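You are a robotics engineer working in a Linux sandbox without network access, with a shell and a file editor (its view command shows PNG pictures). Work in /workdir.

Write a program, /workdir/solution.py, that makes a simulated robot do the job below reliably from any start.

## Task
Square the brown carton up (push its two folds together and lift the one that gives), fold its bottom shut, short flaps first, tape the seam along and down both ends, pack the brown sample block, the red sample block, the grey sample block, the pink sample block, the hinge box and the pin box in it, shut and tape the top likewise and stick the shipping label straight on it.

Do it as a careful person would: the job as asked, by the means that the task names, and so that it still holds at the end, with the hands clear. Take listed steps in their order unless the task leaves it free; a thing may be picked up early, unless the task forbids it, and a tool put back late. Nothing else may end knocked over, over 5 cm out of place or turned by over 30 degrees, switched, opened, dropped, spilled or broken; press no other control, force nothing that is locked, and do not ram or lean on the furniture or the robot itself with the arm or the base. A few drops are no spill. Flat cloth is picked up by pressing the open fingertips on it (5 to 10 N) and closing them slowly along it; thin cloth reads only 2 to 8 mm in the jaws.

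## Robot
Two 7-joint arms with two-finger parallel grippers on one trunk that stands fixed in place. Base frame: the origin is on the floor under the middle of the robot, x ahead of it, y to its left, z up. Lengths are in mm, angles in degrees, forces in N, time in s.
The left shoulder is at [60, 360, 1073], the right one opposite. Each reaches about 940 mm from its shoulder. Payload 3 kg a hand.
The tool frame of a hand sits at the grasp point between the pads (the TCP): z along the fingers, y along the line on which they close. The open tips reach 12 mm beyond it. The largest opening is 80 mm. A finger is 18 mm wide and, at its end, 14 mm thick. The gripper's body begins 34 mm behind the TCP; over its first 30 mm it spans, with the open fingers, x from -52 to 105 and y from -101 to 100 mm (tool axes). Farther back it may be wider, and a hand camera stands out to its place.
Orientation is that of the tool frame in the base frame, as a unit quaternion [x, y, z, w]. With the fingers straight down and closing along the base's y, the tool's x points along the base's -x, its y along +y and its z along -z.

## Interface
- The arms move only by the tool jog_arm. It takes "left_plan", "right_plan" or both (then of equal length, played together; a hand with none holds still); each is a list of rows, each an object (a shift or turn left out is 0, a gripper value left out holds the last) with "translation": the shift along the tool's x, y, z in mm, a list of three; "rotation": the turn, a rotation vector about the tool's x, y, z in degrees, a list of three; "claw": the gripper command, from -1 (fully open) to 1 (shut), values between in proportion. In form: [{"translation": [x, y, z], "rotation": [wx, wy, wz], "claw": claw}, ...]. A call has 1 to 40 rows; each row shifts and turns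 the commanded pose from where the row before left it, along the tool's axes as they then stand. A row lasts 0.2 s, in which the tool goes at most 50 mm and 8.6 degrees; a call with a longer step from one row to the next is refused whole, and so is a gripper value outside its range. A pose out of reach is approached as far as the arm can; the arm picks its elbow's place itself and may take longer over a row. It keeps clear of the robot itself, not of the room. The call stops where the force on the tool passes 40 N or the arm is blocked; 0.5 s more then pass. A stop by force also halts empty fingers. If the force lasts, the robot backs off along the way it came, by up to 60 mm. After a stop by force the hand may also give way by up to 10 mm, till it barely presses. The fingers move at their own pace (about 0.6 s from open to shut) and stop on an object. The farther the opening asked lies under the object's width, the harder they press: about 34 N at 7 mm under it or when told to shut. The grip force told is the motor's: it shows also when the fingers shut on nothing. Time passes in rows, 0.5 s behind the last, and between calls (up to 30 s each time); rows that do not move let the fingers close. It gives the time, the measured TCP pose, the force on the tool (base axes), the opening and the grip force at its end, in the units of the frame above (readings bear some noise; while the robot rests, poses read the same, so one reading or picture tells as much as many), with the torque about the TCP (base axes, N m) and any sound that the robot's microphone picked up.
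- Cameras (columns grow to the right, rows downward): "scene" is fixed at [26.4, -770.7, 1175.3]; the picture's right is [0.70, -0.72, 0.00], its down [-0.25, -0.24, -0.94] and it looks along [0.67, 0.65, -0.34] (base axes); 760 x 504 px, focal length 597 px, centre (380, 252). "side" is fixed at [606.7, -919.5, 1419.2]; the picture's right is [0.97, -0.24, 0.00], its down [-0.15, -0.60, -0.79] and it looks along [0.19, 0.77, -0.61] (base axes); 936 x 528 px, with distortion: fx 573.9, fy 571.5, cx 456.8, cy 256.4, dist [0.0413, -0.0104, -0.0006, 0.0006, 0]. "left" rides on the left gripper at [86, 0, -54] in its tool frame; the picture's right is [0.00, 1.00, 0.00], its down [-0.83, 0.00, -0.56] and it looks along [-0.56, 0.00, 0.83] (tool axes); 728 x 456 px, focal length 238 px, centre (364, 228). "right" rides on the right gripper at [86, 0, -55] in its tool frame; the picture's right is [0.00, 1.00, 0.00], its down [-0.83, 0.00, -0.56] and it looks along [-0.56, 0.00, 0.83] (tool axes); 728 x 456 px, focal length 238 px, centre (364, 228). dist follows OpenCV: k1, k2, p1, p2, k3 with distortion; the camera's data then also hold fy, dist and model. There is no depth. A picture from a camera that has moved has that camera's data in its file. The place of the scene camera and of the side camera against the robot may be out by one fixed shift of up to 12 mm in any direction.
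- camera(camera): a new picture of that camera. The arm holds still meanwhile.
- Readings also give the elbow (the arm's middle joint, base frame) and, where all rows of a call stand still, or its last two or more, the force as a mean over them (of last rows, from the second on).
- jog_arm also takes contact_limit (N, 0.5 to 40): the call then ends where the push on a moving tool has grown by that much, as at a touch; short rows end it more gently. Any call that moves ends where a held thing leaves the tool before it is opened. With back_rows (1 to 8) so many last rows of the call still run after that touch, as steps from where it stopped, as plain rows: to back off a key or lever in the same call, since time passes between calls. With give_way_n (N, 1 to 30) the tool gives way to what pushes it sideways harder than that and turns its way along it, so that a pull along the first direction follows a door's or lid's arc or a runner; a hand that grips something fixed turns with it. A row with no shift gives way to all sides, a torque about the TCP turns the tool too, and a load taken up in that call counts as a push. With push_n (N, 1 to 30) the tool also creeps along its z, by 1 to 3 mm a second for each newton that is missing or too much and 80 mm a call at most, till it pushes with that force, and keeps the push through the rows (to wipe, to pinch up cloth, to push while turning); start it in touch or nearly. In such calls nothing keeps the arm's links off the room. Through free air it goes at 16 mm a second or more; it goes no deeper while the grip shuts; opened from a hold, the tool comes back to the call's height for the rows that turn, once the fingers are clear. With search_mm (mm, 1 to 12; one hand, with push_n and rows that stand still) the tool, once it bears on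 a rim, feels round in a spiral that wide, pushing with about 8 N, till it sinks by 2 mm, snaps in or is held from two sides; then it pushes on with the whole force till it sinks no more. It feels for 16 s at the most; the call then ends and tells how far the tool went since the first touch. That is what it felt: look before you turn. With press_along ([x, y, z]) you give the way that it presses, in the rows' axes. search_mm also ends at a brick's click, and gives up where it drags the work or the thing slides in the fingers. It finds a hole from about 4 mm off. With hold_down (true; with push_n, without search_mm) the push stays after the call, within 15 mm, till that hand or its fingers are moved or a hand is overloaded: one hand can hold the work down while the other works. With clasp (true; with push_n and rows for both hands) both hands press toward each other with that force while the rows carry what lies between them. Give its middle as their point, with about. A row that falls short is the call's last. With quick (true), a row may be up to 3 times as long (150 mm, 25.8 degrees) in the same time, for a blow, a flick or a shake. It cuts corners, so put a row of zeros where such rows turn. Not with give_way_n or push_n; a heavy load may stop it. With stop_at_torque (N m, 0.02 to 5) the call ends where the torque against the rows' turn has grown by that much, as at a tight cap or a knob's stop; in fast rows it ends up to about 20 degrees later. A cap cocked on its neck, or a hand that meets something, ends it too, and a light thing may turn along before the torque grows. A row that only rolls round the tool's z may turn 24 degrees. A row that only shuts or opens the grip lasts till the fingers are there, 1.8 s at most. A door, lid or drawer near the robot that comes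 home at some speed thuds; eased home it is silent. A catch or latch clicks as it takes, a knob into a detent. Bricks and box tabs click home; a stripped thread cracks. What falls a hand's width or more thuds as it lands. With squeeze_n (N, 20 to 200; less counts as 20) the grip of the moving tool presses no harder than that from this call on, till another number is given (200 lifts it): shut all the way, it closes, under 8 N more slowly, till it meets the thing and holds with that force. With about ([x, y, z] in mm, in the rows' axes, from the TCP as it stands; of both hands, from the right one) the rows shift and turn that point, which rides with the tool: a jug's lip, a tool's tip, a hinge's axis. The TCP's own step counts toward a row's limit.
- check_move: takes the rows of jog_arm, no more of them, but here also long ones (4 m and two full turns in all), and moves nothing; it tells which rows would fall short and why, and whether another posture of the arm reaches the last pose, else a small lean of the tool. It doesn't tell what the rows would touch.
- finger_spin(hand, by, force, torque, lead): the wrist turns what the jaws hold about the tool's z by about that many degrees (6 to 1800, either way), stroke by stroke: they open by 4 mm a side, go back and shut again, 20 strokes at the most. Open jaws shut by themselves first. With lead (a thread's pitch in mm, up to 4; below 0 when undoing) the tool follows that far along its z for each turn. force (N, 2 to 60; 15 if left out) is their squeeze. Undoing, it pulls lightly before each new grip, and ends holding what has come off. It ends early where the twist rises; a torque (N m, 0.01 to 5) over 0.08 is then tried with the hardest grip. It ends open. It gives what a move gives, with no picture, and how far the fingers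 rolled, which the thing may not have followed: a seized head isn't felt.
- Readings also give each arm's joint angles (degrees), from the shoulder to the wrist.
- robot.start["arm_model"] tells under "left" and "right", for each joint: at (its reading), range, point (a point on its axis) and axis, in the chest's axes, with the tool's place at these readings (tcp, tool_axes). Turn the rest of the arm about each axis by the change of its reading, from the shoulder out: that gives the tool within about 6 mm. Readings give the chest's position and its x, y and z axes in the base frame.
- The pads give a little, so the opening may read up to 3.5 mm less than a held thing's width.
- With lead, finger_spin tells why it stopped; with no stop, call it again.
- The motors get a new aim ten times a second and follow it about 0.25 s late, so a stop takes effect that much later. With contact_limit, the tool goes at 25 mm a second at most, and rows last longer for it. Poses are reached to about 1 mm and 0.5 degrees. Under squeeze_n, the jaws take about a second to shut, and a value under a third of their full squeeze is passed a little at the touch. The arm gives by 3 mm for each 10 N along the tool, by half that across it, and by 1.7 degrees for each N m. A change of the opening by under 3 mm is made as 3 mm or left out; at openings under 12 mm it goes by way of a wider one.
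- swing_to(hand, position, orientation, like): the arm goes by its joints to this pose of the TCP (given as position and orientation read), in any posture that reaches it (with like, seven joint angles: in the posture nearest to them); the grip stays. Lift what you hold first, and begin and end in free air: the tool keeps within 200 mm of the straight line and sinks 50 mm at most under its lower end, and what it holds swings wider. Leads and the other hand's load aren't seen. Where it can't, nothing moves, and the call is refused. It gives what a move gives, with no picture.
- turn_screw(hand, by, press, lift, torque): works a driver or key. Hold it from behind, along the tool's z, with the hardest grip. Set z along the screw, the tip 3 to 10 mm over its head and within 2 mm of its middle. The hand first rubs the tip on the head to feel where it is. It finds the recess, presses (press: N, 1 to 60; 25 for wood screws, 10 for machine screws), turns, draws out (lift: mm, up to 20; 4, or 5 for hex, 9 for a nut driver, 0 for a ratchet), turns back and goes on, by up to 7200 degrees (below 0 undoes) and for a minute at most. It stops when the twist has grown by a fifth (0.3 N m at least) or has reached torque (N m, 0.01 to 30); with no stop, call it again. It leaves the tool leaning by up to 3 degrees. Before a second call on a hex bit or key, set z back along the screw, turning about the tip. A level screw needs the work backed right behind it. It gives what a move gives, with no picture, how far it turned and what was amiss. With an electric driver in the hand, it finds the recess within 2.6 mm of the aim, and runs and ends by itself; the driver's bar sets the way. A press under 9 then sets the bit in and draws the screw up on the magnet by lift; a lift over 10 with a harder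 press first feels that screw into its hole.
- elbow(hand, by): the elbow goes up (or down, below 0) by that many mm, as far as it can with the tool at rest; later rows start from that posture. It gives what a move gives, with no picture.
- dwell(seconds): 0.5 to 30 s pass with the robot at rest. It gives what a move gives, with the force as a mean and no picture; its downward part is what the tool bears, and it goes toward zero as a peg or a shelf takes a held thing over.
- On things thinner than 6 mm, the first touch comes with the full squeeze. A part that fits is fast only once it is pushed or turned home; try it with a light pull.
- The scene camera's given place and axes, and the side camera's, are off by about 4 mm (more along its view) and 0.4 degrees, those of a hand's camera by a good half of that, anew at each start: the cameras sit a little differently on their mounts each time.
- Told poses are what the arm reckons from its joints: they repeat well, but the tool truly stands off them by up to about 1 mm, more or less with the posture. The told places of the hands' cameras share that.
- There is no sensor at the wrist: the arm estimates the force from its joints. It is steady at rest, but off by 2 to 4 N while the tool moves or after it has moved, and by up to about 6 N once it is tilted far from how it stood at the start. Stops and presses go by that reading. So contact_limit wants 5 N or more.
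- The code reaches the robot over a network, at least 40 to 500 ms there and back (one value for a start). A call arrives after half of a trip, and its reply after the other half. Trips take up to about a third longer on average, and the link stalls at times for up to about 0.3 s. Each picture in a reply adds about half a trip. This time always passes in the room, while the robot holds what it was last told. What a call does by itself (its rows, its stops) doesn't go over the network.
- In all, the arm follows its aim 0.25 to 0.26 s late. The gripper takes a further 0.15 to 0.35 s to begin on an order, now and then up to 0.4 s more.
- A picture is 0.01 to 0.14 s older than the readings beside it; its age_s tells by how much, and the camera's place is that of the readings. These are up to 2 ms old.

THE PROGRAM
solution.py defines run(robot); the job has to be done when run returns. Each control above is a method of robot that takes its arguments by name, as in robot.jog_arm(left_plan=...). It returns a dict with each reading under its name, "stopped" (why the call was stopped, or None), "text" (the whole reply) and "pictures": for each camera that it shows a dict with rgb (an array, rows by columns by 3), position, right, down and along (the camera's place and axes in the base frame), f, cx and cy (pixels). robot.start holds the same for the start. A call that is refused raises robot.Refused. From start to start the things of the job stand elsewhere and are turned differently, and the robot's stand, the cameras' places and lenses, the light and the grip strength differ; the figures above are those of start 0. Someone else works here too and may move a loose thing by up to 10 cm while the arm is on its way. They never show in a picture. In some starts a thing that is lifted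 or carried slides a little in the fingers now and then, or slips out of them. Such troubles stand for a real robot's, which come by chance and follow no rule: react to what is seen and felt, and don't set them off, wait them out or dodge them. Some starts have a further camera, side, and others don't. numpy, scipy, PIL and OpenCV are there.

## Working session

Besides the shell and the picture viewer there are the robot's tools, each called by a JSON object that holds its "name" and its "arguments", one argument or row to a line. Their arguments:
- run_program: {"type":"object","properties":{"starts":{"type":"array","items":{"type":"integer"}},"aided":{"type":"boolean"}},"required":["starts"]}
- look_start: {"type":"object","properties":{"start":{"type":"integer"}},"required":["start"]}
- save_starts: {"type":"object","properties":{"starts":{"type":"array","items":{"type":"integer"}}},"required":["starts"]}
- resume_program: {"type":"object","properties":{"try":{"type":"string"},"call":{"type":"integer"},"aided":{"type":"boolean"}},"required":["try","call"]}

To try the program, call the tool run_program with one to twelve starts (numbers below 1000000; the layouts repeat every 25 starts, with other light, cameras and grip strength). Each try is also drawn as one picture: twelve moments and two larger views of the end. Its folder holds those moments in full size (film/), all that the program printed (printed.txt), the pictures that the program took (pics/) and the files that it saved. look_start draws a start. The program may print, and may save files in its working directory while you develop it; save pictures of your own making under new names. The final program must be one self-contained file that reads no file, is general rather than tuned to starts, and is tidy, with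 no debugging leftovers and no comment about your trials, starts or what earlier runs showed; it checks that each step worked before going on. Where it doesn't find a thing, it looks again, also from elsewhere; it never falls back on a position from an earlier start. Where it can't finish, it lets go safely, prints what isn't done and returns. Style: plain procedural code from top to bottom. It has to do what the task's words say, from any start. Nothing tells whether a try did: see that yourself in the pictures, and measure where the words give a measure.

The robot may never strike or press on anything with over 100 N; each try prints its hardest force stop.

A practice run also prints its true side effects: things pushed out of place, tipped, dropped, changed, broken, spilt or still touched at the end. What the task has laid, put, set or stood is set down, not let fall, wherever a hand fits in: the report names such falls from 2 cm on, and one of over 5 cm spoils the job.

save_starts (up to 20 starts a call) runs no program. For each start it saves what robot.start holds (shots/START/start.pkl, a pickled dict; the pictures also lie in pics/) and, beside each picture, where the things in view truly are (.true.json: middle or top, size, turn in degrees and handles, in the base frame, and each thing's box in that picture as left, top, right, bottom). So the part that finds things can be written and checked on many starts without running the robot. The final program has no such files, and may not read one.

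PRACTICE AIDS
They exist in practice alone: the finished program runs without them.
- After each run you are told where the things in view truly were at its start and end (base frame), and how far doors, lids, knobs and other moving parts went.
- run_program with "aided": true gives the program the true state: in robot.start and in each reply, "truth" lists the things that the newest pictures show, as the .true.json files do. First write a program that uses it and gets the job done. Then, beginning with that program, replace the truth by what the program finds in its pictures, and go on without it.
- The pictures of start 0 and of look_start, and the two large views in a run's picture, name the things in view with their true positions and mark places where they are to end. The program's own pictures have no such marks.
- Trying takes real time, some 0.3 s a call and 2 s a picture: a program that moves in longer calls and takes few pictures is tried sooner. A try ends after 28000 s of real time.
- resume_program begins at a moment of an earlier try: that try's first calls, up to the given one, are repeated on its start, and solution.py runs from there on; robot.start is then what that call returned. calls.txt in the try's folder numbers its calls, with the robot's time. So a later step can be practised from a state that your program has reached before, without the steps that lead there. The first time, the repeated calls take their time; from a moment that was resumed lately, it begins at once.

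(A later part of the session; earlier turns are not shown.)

```bash
cd /workdir && ls runs/112_start309 runs/112_start309/film | head -40 && cat runs/112_start309/printed.txt && ls runs/112_start309/pics | tail -30 && tail -60 runs/112_start309/calls.txt | cut -c1-200
```

```text
runs/112_start309:
calls.txt
film
film.png
pics
printed.txt
solution.py

runs/112_start309/film:
00_0s.png
01_27s.png
02_51s.png
03_85s.png
04_110s.png
05_150s.png
06_192s.png
07_251s.png
08_322s.png
09_442s.png
10_548s.png
11_679s.png
tape_seam: the gun has slipped in the fingers
tape_seam: the tape gun was not found
tape_seam: the tape gun was not found
tape_seam: the tape gun was not found
Stopped, because it went wrong four times. Not done: tape the bottom, turn the carton over, pack it, carry it to the taping place, fold the top's short flaps, fold the top's long flaps, tape the top, carry it to the labelling place, take the label, lay it on the carton, press it down, put the tape gun back.
371_right.json
371_right.png
373_right.json
373_right.png
375_right.json
375_right.png
377_right.json
377_right.png
379_right.json
379_right.png
381_right.json
381_right.png
384_right.json
384_right.png
386_right.json
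386_right.png
388_right.json
388_right.png
390_right.json
390_right.png
392_right.json
392_right.png
394_right.json
394_right.png
396_right.json
396_right.png
398_right.json
398_right.png
400_right.json
400_right.png
298 581.9 s dwell
299 584.3 s jog_arm
300 586.8 s jog_arm
301 590.2 s jog_arm
302 592.8 s jog_arm
303 595.0 s jog_arm
304 595.2 s camera
305 595.7 s camera
306 600.3 s jog_arm
307 600.5 s camera
308 602.7 s jog_arm
309 603.0 s camera
310 605.1 s jog_arm
311 605.4 s camera
312 609.0 s jog_arm
313 609.2 s camera
314 611.4 s jog_arm
315 611.7 s camera
316 613.8 s jog_arm
317 614.1 s camera
318 617.9 s jog_arm
319 618.1 s camera
320 620.2 s jog_arm
321 620.5 s camera
322 623.4 s jog_arm
323 623.7 s camera
324 627.3 s jog_arm
325 627.6 s camera
326 629.7 s jog_arm
327 630.0 s camera
328 632.1 s jog_arm
329 632.4 s camera
330 636.0 s jog_arm
331 636.3 s camera
332 638.5 s jog_arm
333 638.7 s camera
334 640.9 s jog_arm
335 641.1 s camera
336 645.0 s jog_arm
337 645.3 s camera
338 647.6 s jog_arm
339 647.9 s camera
340 650.1 s jog_arm
341 650.4 s camera
342 654.1 s jog_arm
343 654.3 s camera
344 656.5 s jog_arm
345 656.8 s camera
346 658.9 s jog_arm
347 659.2 s camera
348 663.0 s jog_arm
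349 663.3 s camera
350 665.5 s jog_arm
351 665.7 s camera
352 667.9 s jog_arm
353 668.1 s camera
354 672.1 s jog_arm
355 675.2 s jog_arm
356 677.4 s jog_arm
357 678.6 s dwell
```

```bash
cd /workdir && wc -l src/* && cat src/e_gun.py
```

```text
   76 src/a_base.py
  255 src/b_arm.py
  344 src/c_see.py
   94 src/d_survey.py
  212 src/e_gun.py
  236 src/f_items.py
  134 src/g_square.py
   87 src/h_flaps.py
  180 src/i_tape.py
   66 src/j_turn.py
   48 src/k_pack.py
  111 src/l_label.py
   74 src/m_run.py
 1917 total


# ---------------------------------------------------------------- the tape gun

GUN_PARK = vec(630, -760, 0, ON_PLATE)
GUN_GRIP = vec(62, 0, 31)


def gun_grip(values):
    """The grip on the gun that lies at values: from above, on the handle, close to the roll."""
    turn = rot(Z, values[2])
    return vec(*values[:2], TABLE) + turn @ (vec(15, 0, 38) if values[3] == ON_ROLL else GUN_GRIP), turn @ DOWN


def handle_width():
    """How wide the gun's handle shows in the hand's camera, which changes if the gun swings or slides in the fingers."""
    return (colour_mask(look("right"), "red")[5:40, 230:500] > 0.5).sum(1).mean()


def gun_sits_well():
    return 17 < opening("right") < 24 and abs(handle_width() - state["handle"]) < 0.13 * state["handle"]


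def on_nose(tilt):
    """The hand when the gun is tilted up on its nose by that much. Past 50 degrees the nose leaves the table.

    A gun that is held level in the air swings down or slips out, so the table bears it till it nearly hangs.
    """
    height = 30 * cos(tilt) + 185 * sin(tilt) + 1.25 * max(0, tilt - 50) + max(0, 2 - tilt)
    return vec(660, 0.45 * tilt - 620, TABLE + height), rot(Z, -90 - 0.47 * tilt) @ rot(Y, tilt) @ DOWN


def carry_gun(*way):
    if way and opening("right") > 10:
        move(right=list(way), speed=90, turn=22, until_lost=True)


def turning_to(pose):
    """Waypoints that turn the upright right hand to pose, the way round that its wrist can go."""
    return [(pose[0], tool(-Z, turn[:, 0])) for _, turn in glide("right", pose)]


def slide_gun(pose):
    """Slides the held gun over the table; a wide turn is made where there is room for it."""
    if np.trace(aim("right")[1].T @ pose[1]) < 1 + 2 * cos(40):
        carry_gun((on_nose(0)[0], aim("right")[1]))
        carry_gun(*turning_to((on_nose(0)[0], pose[1])))
    carry_gun(pose)


def handle_grips(values, kinds=((-42, 0), (-42, -14), (-42, 20), (-42, 40), (30, 0))):
    """Grips of some kinds (how far along the gun's handle, the hand's lean), with the hand either way round."""
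    position, turn = vec(*values[:2], TABLE), rot(Z, values[2])
    return [(position + turn @ vec(along, 0, 28), turn @ rot(Z, spin) @ rot(Y, lean) @ DOWN) for along, lean in kinds for spin in (0, 180)]


def ease(*holds):
    """How easily the right hand takes these poses: over 20 is good, under 12 is out of reach or too near the carton."""
    return min(25, *(leeway("right", hold) - depth_in_carton(hold) for hold in holds))


def gun_roll(values):
    return vec(*values[:2], TABLE) + rot(Z, values[2]) @ (128 * X)


def close_on_gun(hold, widest=24):
    """Comes down on the handle and grips it. Tells whether that worked, and else rises again."""
    travel(right=shifted(hold, 80 * Z, 50))
    move(right=shifted(hold, 35 * Z))
    if not move(right=hold, contact_limit=15):
        grip("right", 0, squeeze_n=200)
        if 17 < opening("right") < widest:
            return True
    let_gun_go(None)
    return False


def let_gun_go(values):
    """Opens the hand and rises. The gun is then expected at values, unless it had slipped out before."""
    state["gun"], state["right", "load"] = values if opening("right") > 10 else None, None
    grip("right", 50)
    rise("right", TABLE + 150)


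def drag_gun(roll):
    """Presses the shut fingers on the roll of a gun that can't be gripped as it lies, and draws it into the open."""
    outward = unit((roll - shoulder("right")) * (1, 1, 0))
    roll = roll - outward * max(0, (roll - shoulder("right")) @ outward - 845)
    turns = [tool(outward * sin(20) - Z * cos(20), rot(Z, spin) @ -outward) for spin in (0, 45, -45, 90, -90, 135)]
    turn = max(turns, key=lambda turn: ease((roll + 50 * Z, turn)))
    state["gun"] = None
    travel(right=raised("right", (roll, turn, 0), TABLE + 240))
    if move(right=[(roll + 130 * Z, turn), (roll + 25 * Z, turn)], contact_limit=8):
        pressed = shifted(aim("right"), -3 * Z)
        way = vec(620, -690, TABLE) - roll
        length = np.linalg.norm(way)
        move(right=[pressed, shifted(pressed, min(length, 130) * unit(way) if length > 60 else 70 * Y)], speed=50)
    rise("right", TABLE + 240)


def search_gun():
    """Looks for the gun from high up. Drags it if it is too far, lies in no known way, or has stayed put since the last search."""
    rise("right", 1030)
    pics = []
    for x, y in ((640, -680), (740, -520), (660, -420)):
        travel(right=(vec(x, y, 1050), rot(Y, 15) @ DOWN, 50))
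        pics.append(look("right"))
    values, quality = max(map(see_gun, pics), key=lambda seen: seen[1])
    roll = gun_roll(values) if quality > 0.5 else see_roll(pics, carton_as_seen())
    if roll is not None:
        moved, state["roll"] = np.linalg.norm(roll - state.get("roll", 0)) > 15, roll
        if moved and quality > 0.5 and max(map(ease, handle_grips(values))) > 20:
            state["gun"] = values
        else:
            drag_gun(roll)


def find_gun():
    """Looks at the gun from close above. If it is not where it was expected, searches for it."""
    for _ in range(8):
        if state["gun"] is None:
            search_gun()
            continue
        x, y = state["gun"][:2]
        travel(right=(vec(min(x + 30, 60 + np.sqrt(max(750 ** 2 - (y + 360) ** 2, 0))), y, TABLE + 180), DOWN, 50))
        values, quality = see_gun(look("right"))
        state["gun"] = values if quality > 0.5 else None
        if quality > 0.5 and np.linalg.norm(values[:2] - (x, y)) < 25:
            return values
    raise Trouble("the tape gun was not found")


def draw_gun_near(values):
    """Slides and turns a gun that the arm can't take as it lies toward where it can."""
    goal = values + vec(*35 * unit(vec(640, -640) - values[:2]), np.clip(np.clip(values[2], -45, 45) - values[2], -40, 40), 0)
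    start, end = max(zip(handle_grips(values), handle_grips(goal)), key=lambda holds: ease(*holds))
    if ease(start, end) < 12:
        drag_gun(gun_roll(values))
    elif close_on_gun(start, 40):
        carry_gun(shifted(end, Z))
        let_gun_go(goal)


def turn_gun_over(values, hold):
    """Lets a gun that lies on its back swing down from the fingers, and lays it down toward its other side."""
    turn = rot(Z, 180 - values[2]) @ hold[1]
    if close_on_gun(hold):
        move(right=[shifted(hold, 150 * Z), (vec(620, -680, 1075), hold[1])], speed=100)
        way = [(vec(900 - 320 * sin(angle), -680, TABLE + 31 + 300 * cos(angle)), rot(Y, 0.6 * angle - 54) @ turn) for angle in range(15, 91, 5)]
        travel(right=(vec(620, -680, 1075), turn))
        move(right=[shifted(way[0], 15 * Z), *way], speed=80, turn=25)
        let_gun_go(vec(622, -680, 0, ON_PLATE))


def tip_gun_over(hold):
    """Leans a gun that stands on its roll toward its plate, and lets it sink onto that side."""
    leaning = (vec(635, -620, TABLE + 75), rot(X, 45) @ DOWN)
    if close_on_gun(hold, 40):
        carry_gun(shifted(hold, 35 * Z), (leaning[0], hold[1]))
        carry_gun(*turning_to((leaning[0], DOWN)), leaning)
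        grip("right", 70)
        move(right=shifted(aim("right"), 60 * Z - 60 * aim("right")[1][:, 2]))
        state["gun"] = None


def take_gun():
    """Grips the gun on the table; if it lies badly, sets that right first."""
    for _ in range(12):
        values = find_gun()
        hold = max(handle_grips(values, [(-42, 0)]), key=ease) if values[3] == ON_BACK else gun_grip(values)
        if ease(hold) < 20:
            draw_gun_near(values)
        elif values[3] == ON_ROLL:
            tip_gun_over(hold)
        elif values[3] == ON_BACK:
            turn_gun_over(values, hold)
        elif close_on_gun(hold):
            state.setdefault("gun's place", values)
            state["handle"], state["right", "load"] = handle_width(), values
            return
    raise Trouble("the tape gun could not be gripped")


def put_gun(values):
    """Lays the gun down if it is off the table, slides it to values and lets go."""
    height = aim("right")[0][2]
    way = [pose for pose in map(on_nose, range(90, -1, -10)) if pose[0][2] < height - 5]
    if height > on_nose(90)[0][2] + 5:
        way.insert(0, shifted(way[0], (height - way[0][0][2]) * Z))
    carry_gun(*way)
    slide_gun(shifted(gun_grip(values), Z))
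    let_gun_go(values)


def move_gun(goal, lies_well):
    for _ in range(4):
        values = find_gun()
        if lies_well(values) and values[3] == ON_PLATE:
            return
        take_gun()
        put_gun(goal)
    raise Trouble("the tape gun could not be laid in its place")


def park_gun():
    """Lays the gun out of the carton's way."""
    move_gun(GUN_PARK, lambda values: values[1] < GUN_PARK[1] + 30)


def put_gun_back():
    place = state["gun's place"]
    move_gun(place, lambda values: np.linalg.norm(values[:2] - place[:2]) < 25 and abs(values[2] - place[2]) < 12)
```

View /workdir/runs/112_start309/film.png

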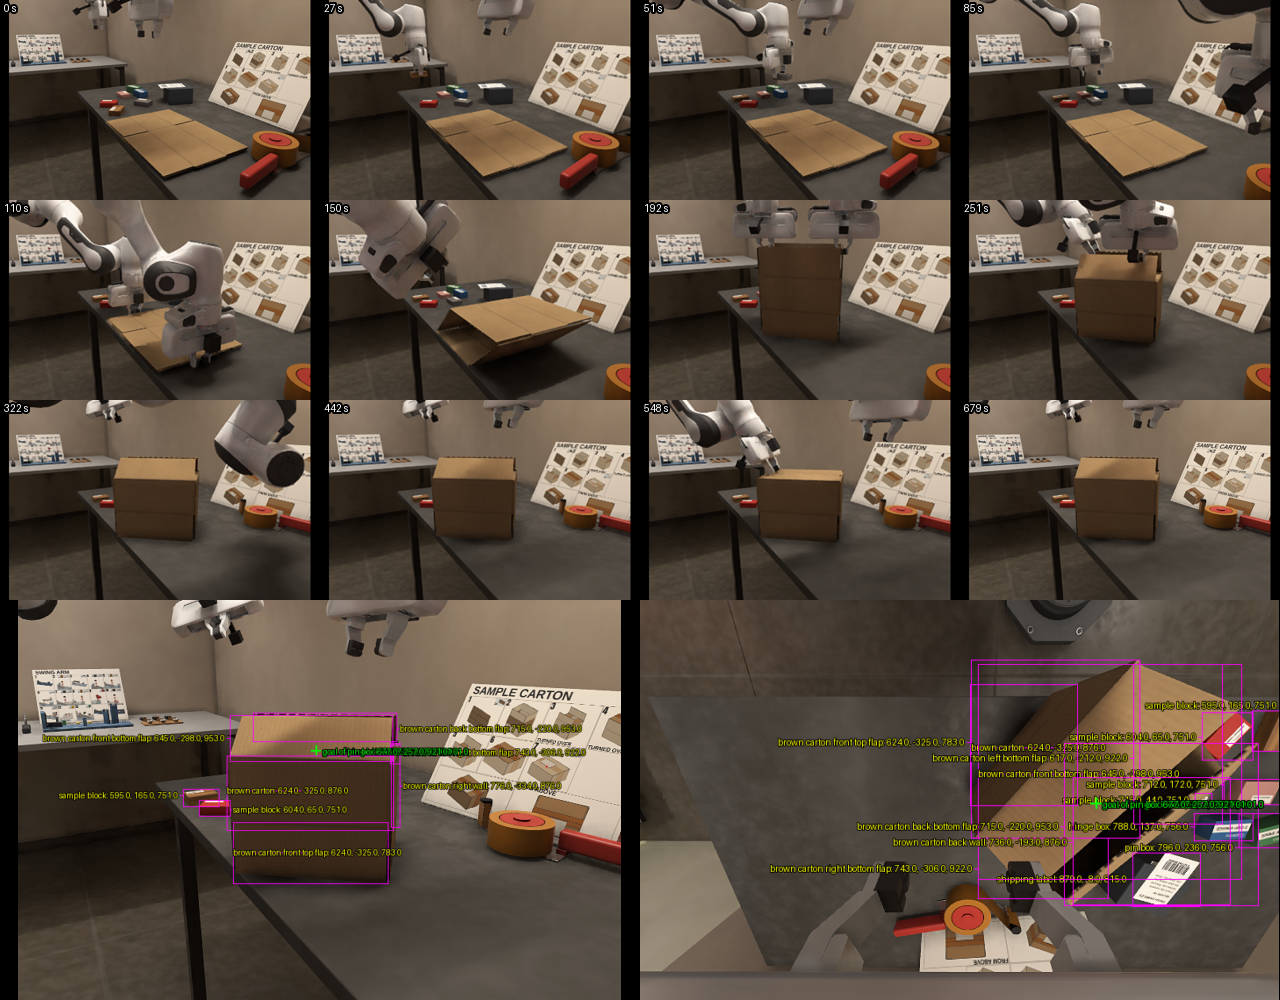

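```bash
cd /workdir && cat src/i_tape.py src/m_run.py
```

```text
# ---------------------------------------------------------------- taping

END, TOP = 136.5, 13.0
GUN_LENGTH = 175.0


def gun_pose(y, z, lean):
    """The right hand when the gun's roller is at y, z of the rim's frame and its handle trails by lean."""
    u, v = -sin(lean) * Y - cos(lean) * Z, sin(lean) * Z - cos(lean) * Y
    return at_rim(vec(-2, y, z) - state["gun length"] * u + 27 * v, np.column_stack([u, v, np.cross(u, v)]) @ DOWN)


def steady_pose(above, aside=0, back=0):
    """The left hand's shut fingers on the far flap, beside the gun's way."""
    return at_rim(vec(65 + aside, 60 + back, 18 + above), rot(Z, -70) @ rot(X, -42) @ rot(Z, -115) @ DOWN, 0)


def roll(*steps, speed=30):
    """Leads the roller through steps (y, z, lean) and gives what was heard meanwhile."""
    state["heard"], state["roller"] = "", steps[-1]
    move(right=[gun_pose(*step) for step in steps], speed=speed, turn=18)
    if not 17 < opening("right") < 25:
        raise Trouble("the gun has slipped in the fingers")
    return state["heard"]


def feel_gun_length():
    """Feels with the roller for the carton's top, which tells how far it stands out of the hand. Tells whether that is as it should be."""
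    state["roller"] = (-95, TOP, -2)
    touch = shifted(gun_pose(*state["roller"]), -45 * state["rim"][1][:, 0])
    carry_gun((vec(*aim("right")[0][:2], touch[0][2] + 60), touch[1]), shifted(touch, 60 * Z), shifted(touch, 30 * Z))
    if not gun_sits_well() or not move(right=shifted(touch, -12 * Z), contact_limit=6, speed=15):
        return False
    state["gun length"] += aim("right")[0][2] - touch[0][2]
    move(right=shifted(aim("right"), 20 * Z), speed=30)
    return abs(state["gun length"] - GUN_LENGTH) < 15


def bring_gun():
    """Fetches the gun; if it shifts in the fingers on the way, lays it down and takes it anew."""
    for _ in range(5):
        state["gun length"] = GUN_LENGTH
        take_gun()
        slide_gun(on_nose(0))
        carry_gun(*map(on_nose, range(10, 91, 10)))
        if gun_sits_well() and feel_gun_length():
            return
        lift_gun_off()
        put_gun(GUN_PARK)
    raise Trouble("the gun keeps shifting in the fingers")


def take_bearings():
    """Lets the right hand rest in free air, and notes the force that it then feels and its opening."""
    settle("right")
    state["free"] = vec(*state["now"]["right_ft_force"]), opening("right")


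def presses_hard(inward, pry):
    """Whether the gun is pushed back hard, or pries the jaws open by more than pry."""
    force, width = state["free"]
    return (force - state["now"]["right_ft_force"]) @ state["rim"][1] @ vec(0, *inward) > 7 or opening("right") > width + pry


def press_on(stretches, inward, most, pry=0.4, **options):
    """Rolls the tape on, stretch by stretch. Where none is heard to unroll, it goes over that stretch again, further inward.

    Gives how much further that was in the end.
    """
    depth = 0
    for stretch in stretches:
        while "rip" not in roll(*(step + depth * vec(*inward, 0) for step in stretch), **options):
            if depth >= most or presses_hard(inward, pry):
                break
            depth += 2
    return depth


def press_on_top(*ys):
    press_on([[(y, TOP - 1.5, -2) for y in ends] for ends in zip(ys, ys[1:])], (0, -1), 4)


def steady_carton():
    """Takes the left hand from the seam, which the tape now holds, to the far flap, and presses that."""
    move(left=[hold_pose(90, 30), shifted(hold_pose(90, 50), state["rim"][1] @ (90 * X), 0), steady_pose(30, 30)], speed=80)
    move(left=steady_pose(8), speed=80)
    settle("left")
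    move(left=steady_pose(-10), speed=30)


def roll_tape():
    """Rolls the tape up one end wall, along the seam and down the other end wall, and cuts it there.

    The roller goes round the corners in the air, because it would jam on them.
    A weak grip gives way under a steady push with a long lever. So the roller is pressed in anew for each stretch of
    the first wall, and the gun points nearly straight at the second.
    """
    roll((-150, 35, -25), (-155, 0, -38), (-147, -55, -38), speed=70)
    take_bearings()
    press_on([[(-7 - END, z, -38), (4.5 - END, z + 8, -38), (4.5 - END, z + 13, -38)] for z in (-55, -35, -15)], (1, 0), 8, 1.1)
    roll((-END, 8, -36), (-131, 18, -22), (-118, 20, -2))
    take_bearings()
    press_on_top(-118, *range(-110, 0, 20))
    steady_carton()
    press_on_top(*range(-10, 100, 20), 121)
    roll((125, TOP + 3, 5), (135, TOP + 3, 35), (END + 7, 6, 56), (END + 7, -12, 72))
    take_bearings()
    wall = END - press_on([[(END + 1, -12, 72), (END, -14, 72)]], (-1, 0), 10, 1.1)
    wall -= press_on([[(wall - 1, -20, 72), (wall - 1.5, -38, 72)]], (-1, 0), 8, 1.3, speed=12)
    roll((wall + 1, -43, 52))
    for deeper in range(1, 14, 2):
        if "snap" in roll((wall - deeper + 2, -43, 46), (wall - deeper, -43, 38), speed=20) or presses_hard((-1, 0), 2):
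            break


def lift_gun_off():
    """Takes the gun off the carton, wherever its roller is on it."""
    if state["roller"] is not None:
        (y, z, lean), state["roller"] = state["roller"], None
        if abs(y) > 125:
            y = 172 * np.sign(y)
            move(right=gun_pose(y, z + 2, lean), speed=50)
        move(right=[gun_pose(y, 60, np.clip(lean, -30, 20)), gun_pose(np.clip(y, -110, -60), 90, 0)], speed=90, turn=18)


def draw_back():
    """Takes the left hand and the gun off the carton."""
    if opening("left") > 10:
        move(left=[hold_pose(90, 30), shifted(hold_pose(90, 100), state["rim"][1] @ (70 * Y))], speed=80)
    else:
        move(left=steady_pose(30, 30), speed=80)
    move(left=steady_pose(170, 190, 200), speed=120)
    lift_gun_off()


def shows_tape(pic, y, z):
    """Whether the spot y, z of the rim's frame looks more orange than the card beside it."""
    origin, axes = state["rim"]
    spots = project(pic, origin + vec(*((x, y, z) for x in (0, -55, 55))) @ axes.T).astype(np.float32)
    middle, *beside = cv2.remap(cv2.blur(pic["red"] - pic["blue"], (5, 5)), spots[None, :, 0], spots[None, :, 1], cv2.INTER_LINEAR)[0]
    return middle > np.mean(beside) + 0.13


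def tape_is_whole(depths):
    """Whether tape shows all along the seam, and on both end walls at these depths under the rim."""
    origin, axes = state["rim"]
    travel(right=facing("right", origin + axes @ vec(-150, -270, 130), origin - 30 * Z))
    spots = [(y, 0) for y in range(10, 120, 20)] + [(123.5, -depth) for depth in depths]
    pics = {hand: look(hand) for hand in HANDS}
    return all(shows_tape(pics[hand], SIDE[hand] * y, z) for hand in HANDS for y, z in spots)


def lay_tape(lower):
    if not carton_is_at(TAPING_PLACE):
        carry_between_hands(TAPING_PLACE, lower)
        find_carton((*TAPING_PLACE, 90), *state["shape"])
    hold_flaps_shut(lower)
    state["roller"] = None
    try:
        bring_gun()
        roll_tape()
    finally:
        draw_back()
    if "snap" not in state["heard"]:
        raise Trouble("the tape was not cut")
    state["taped", lower], state["passes", lower] = True, state.get(("passes", lower), 0) + 1
    put_gun(GUN_PARK if lower == OPEN else state["gun's place"])


def tape_seam(lower):
    """Tapes the seam that is on top, puts the gun away and checks the tape. After two passes, shorter ends will do."""
    if not state.get(("taped", lower)):
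        lay_tape(lower)
    (park_gun if lower == OPEN else put_gun_back)()
    set_rim(find_carton(state["carton"], SHUT, lower), lower)
    if not tape_is_whole((12, 28, 46) if state["passes", lower] < 3 else (12, 28)):
        state["taped", lower] = False
        raise Trouble("the tape has a gap")


# ---------------------------------------------------------------- the job

def back_off():
    """Puts the gun down, lifts the hands clear and puts back an item that is held."""
    if state["right", "load"] is not None:
        try:
            put_gun(GUN_PARK)
        except Trouble as trouble:
            print(f"putting the gun down: {trouble}")
            let_gun_go(None)
    for hand in (*HANDS, "left"):
        position, turn = aim(hand)
        within_reach = [z for z in range(900, 1081, 20) if leeway(hand, (vec(*position[:2], z), turn)) > 25]
        try:
            if state[hand, "load"] is None and 1 < opening(hand) < 35:
                grip(hand, max(30, opening(hand) + 10))
            rise(hand, max(within_reach, default=0), speed=100)
        except Trouble as trouble:
            print(f"backing off: {trouble}")
    settle(*HANDS)
    if state["left", "load"] is not None:
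        travel(left=shifted(state["left", "load"], 230 * Z))
        set_item_down(state["left", "load"], OVER_FLAPS)


def persist(step, *args):
    """Does a step. If it goes wrong, backs off, looks for the carton again and tries anew."""
    for attempt in range(4):
        try:
            if attempt and state["shape"]:
                find_carton(state["carton"], *state["shape"])
            return step(*args)
        except Trouble as trouble:
            print(f"{step.__name__}: {trouble}")
            back_off()
    raise Trouble("it went wrong four times")


STEPS = (("find the things", survey),
         ("clear the carton's place", clear_carton_area),
         ("lay the tape gun aside", park_gun),
         ("open the carton", open_carton),
         ("stand it on end", stand_carton),
         ("square it up", square_carton),
         ("fold the bottom's short flaps", fold_short_flaps, OPEN),
         ("fold the bottom's long flaps", fold_long_flaps, OPEN),
         ("tape the bottom", tape_seam, OPEN),
         ("turn the carton over", turn_carton_over),
         ("pack it", pack_items),
         ("carry it to the taping place", carry_by_flaps, TAPING_PLACE, SHUT),
         ("fold the top's short flaps", fold_short_flaps, SHUT),
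         ("fold the top's long flaps", fold_long_flaps, SHUT),
         ("tape the top", tape_seam, SHUT),
         ("carry it to the labelling place", carry_to_labelling_place),
         ("take the label", take_label),
         ("lay it on the carton", lay_label),
         ("press it down", press_label),
         ("put the tape gun back", put_gun_back))


def run(robot):
    state.clear()
    state.update(robot=robot, now=dict(robot.start), heard="", shape=None)
    for hand in HANDS:
        state[hand, "aim"], state[hand, "load"] = measured(hand), None
    for k, (_, *step) in enumerate(STEPS):
        try:
            persist(*step)
        except (Trouble, robot.Refused) as trouble:
            print(f"Stopped, because {trouble}. Not done: {', '.join(what for what, *_ in STEPS[k:])}.")
            return
    print("The carton is packed, taped and labelled.")
```

```bash
cd /workdir && sed -n 125,215p runs/112_start309/calls.txt | tr '\n' ';' | cut -c1-3000; ls runs/112_start309/pics/*.png | xargs -n1 basename | tr '\n' ' '
```

```text
125 260.0 s jog_arm;126 262.1 s jog_arm;127 262.4 s camera;128 262.8 s camera;129 268.6 s jog_arm;130 268.9 s camera;131 271.5 s jog_arm;132 272.6 s jog_arm;133 274.8 s jog_arm;134 277.4 s jog_arm;135 277.7 s camera;136 281.2 s jog_arm;137 287.2 s jog_arm;138 288.1 s jog_arm;139 295.1 s jog_arm;140 295.3 s camera;141 301.6 s jog_arm;142 301.9 s camera;143 305.5 s jog_arm;144 306.6 s jog_arm;145 308.9 s jog_arm;146 312.6 s jog_arm;147 314.0 s jog_arm;148 316.3 s jog_arm;149 319.1 s jog_arm;150 322.2 s jog_arm;151 323.6 s jog_arm;152 327.9 s jog_arm;153 330.0 s jog_arm;154 331.3 s dwell;155 340.1 s jog_arm;156 341.7 s jog_arm;157 342.0 s camera;158 342.4 s camera;159 346.1 s jog_arm;160 347.4 s dwell;161 349.8 s jog_arm;162 352.4 s jog_arm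;163 355.7 s jog_arm;164 358.3 s jog_arm;165 360.4 s jog_arm;166 360.6 s camera;167 361.1 s camera;168 365.6 s jog_arm;169 365.9 s camera;170 368.0 s jog_arm;171 368.3 s camera;172 371.2 s jog_arm;173 371.4 s camera;174 375.1 s jog_arm;175 375.3 s camera;176 377.5 s jog_arm;177 377.8 s camera;178 379.9 s jog_arm;179 380.2 s camera;180 383.7 s jog_arm;181 384.0 s camera;182 386.1 s jog_arm;183 386.4 s camera;184 388.5 s jog_arm;185 388.8 s camera;186 392.3 s jog_arm;187 392.6 s camera;188 394.7 s jog_arm;189 395.0 s camera;190 397.1 s jog_arm;191 397.4 s camera;192 400.9 s jog_arm;193 401.2 s camera;194 403.3 s jog_arm;195 403.6 s camera;196 405.7 s jog_arm;197 406.0 s camera;198 409.6 s jog_arm;199 409.9 s camera;200 412.0 s jog_arm;201 412.3 s camera;202 414.4 s jog_arm;203 414.7 s camera;204 418.2 s jog_arm;205 418.5 s camera;206 420.6 s jog_arm;207 420.9 s camera;208 423.0 s jog_arm;209 423.3 s camera;210 426.9 s jog_arm;211 427.2 s camera;212 429.3 s jog_arm;213 429.6 s camera;214 431.7 s jog_arm;215 432.0 s camera;
000_left.png 000_right.png 000_scene.png 000_side.png 002_left.png 003_right.png 005_left.png 007_right.png 009_left.png 010_right.png 015_left.png 036_left.png 055_right.png 058_right.png 064_right.png 070_right.png 073_right.png 081_right.png 101_left.png 102_right.png 117_left.png 118_right.png 130_left.png 131_right.png 139_left.png 140_right.png 147_left.png 148_right.png 157_left.png 158_right.png 161_right.png 166_right.png 172_right.png 174_right.png 192_left.png 193_right.png 202_left.png 203_right.png 205_right.png 207_right.png 209_right.png 211_right.png 214_right.png 216_right.png 218_right.png 220_right.png 222_right.png 224_right.png 226_right.png 228_right.png 231_right.png 233_right.png 235_right.png 237_right.png 239_right.png 241_right.png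 243_right.png 246_right.png 248_right.png 250_right.png 252_right.png 254_right.png 261_left.png 262_right.png 271_left.png 272_right.png 281_left.png 282_right.png 284_right.png 286_right.png 289_right.png 291_right.png 293_right.png 295_right.png 297_right.png 299_right.png 301_right.png 303_right.png 306_right.png 308_right.png 310_right.png 312_right.png 314_right.png 316_right.png 318_right.png 320_right.png 322_right.png 325_right.png 327_right.png 329_right.png 331_right.png 333_right.png 339_left.png 340_right.png 349_left.png 350_right.png 352_right.png 354_right.png 356_right.png 358_right.png 361_right.png 363_right.png 365_right.png 367_right.png 369_right.png 371_right.png 373_right.png 375_right.png 377_right.png 379_right.png 381_right.png 384_right.png 386_right.png 388_right.png 390_right.png 392_right.png 394_right.png 396_right.png 398_right.png 400_right.png 
```

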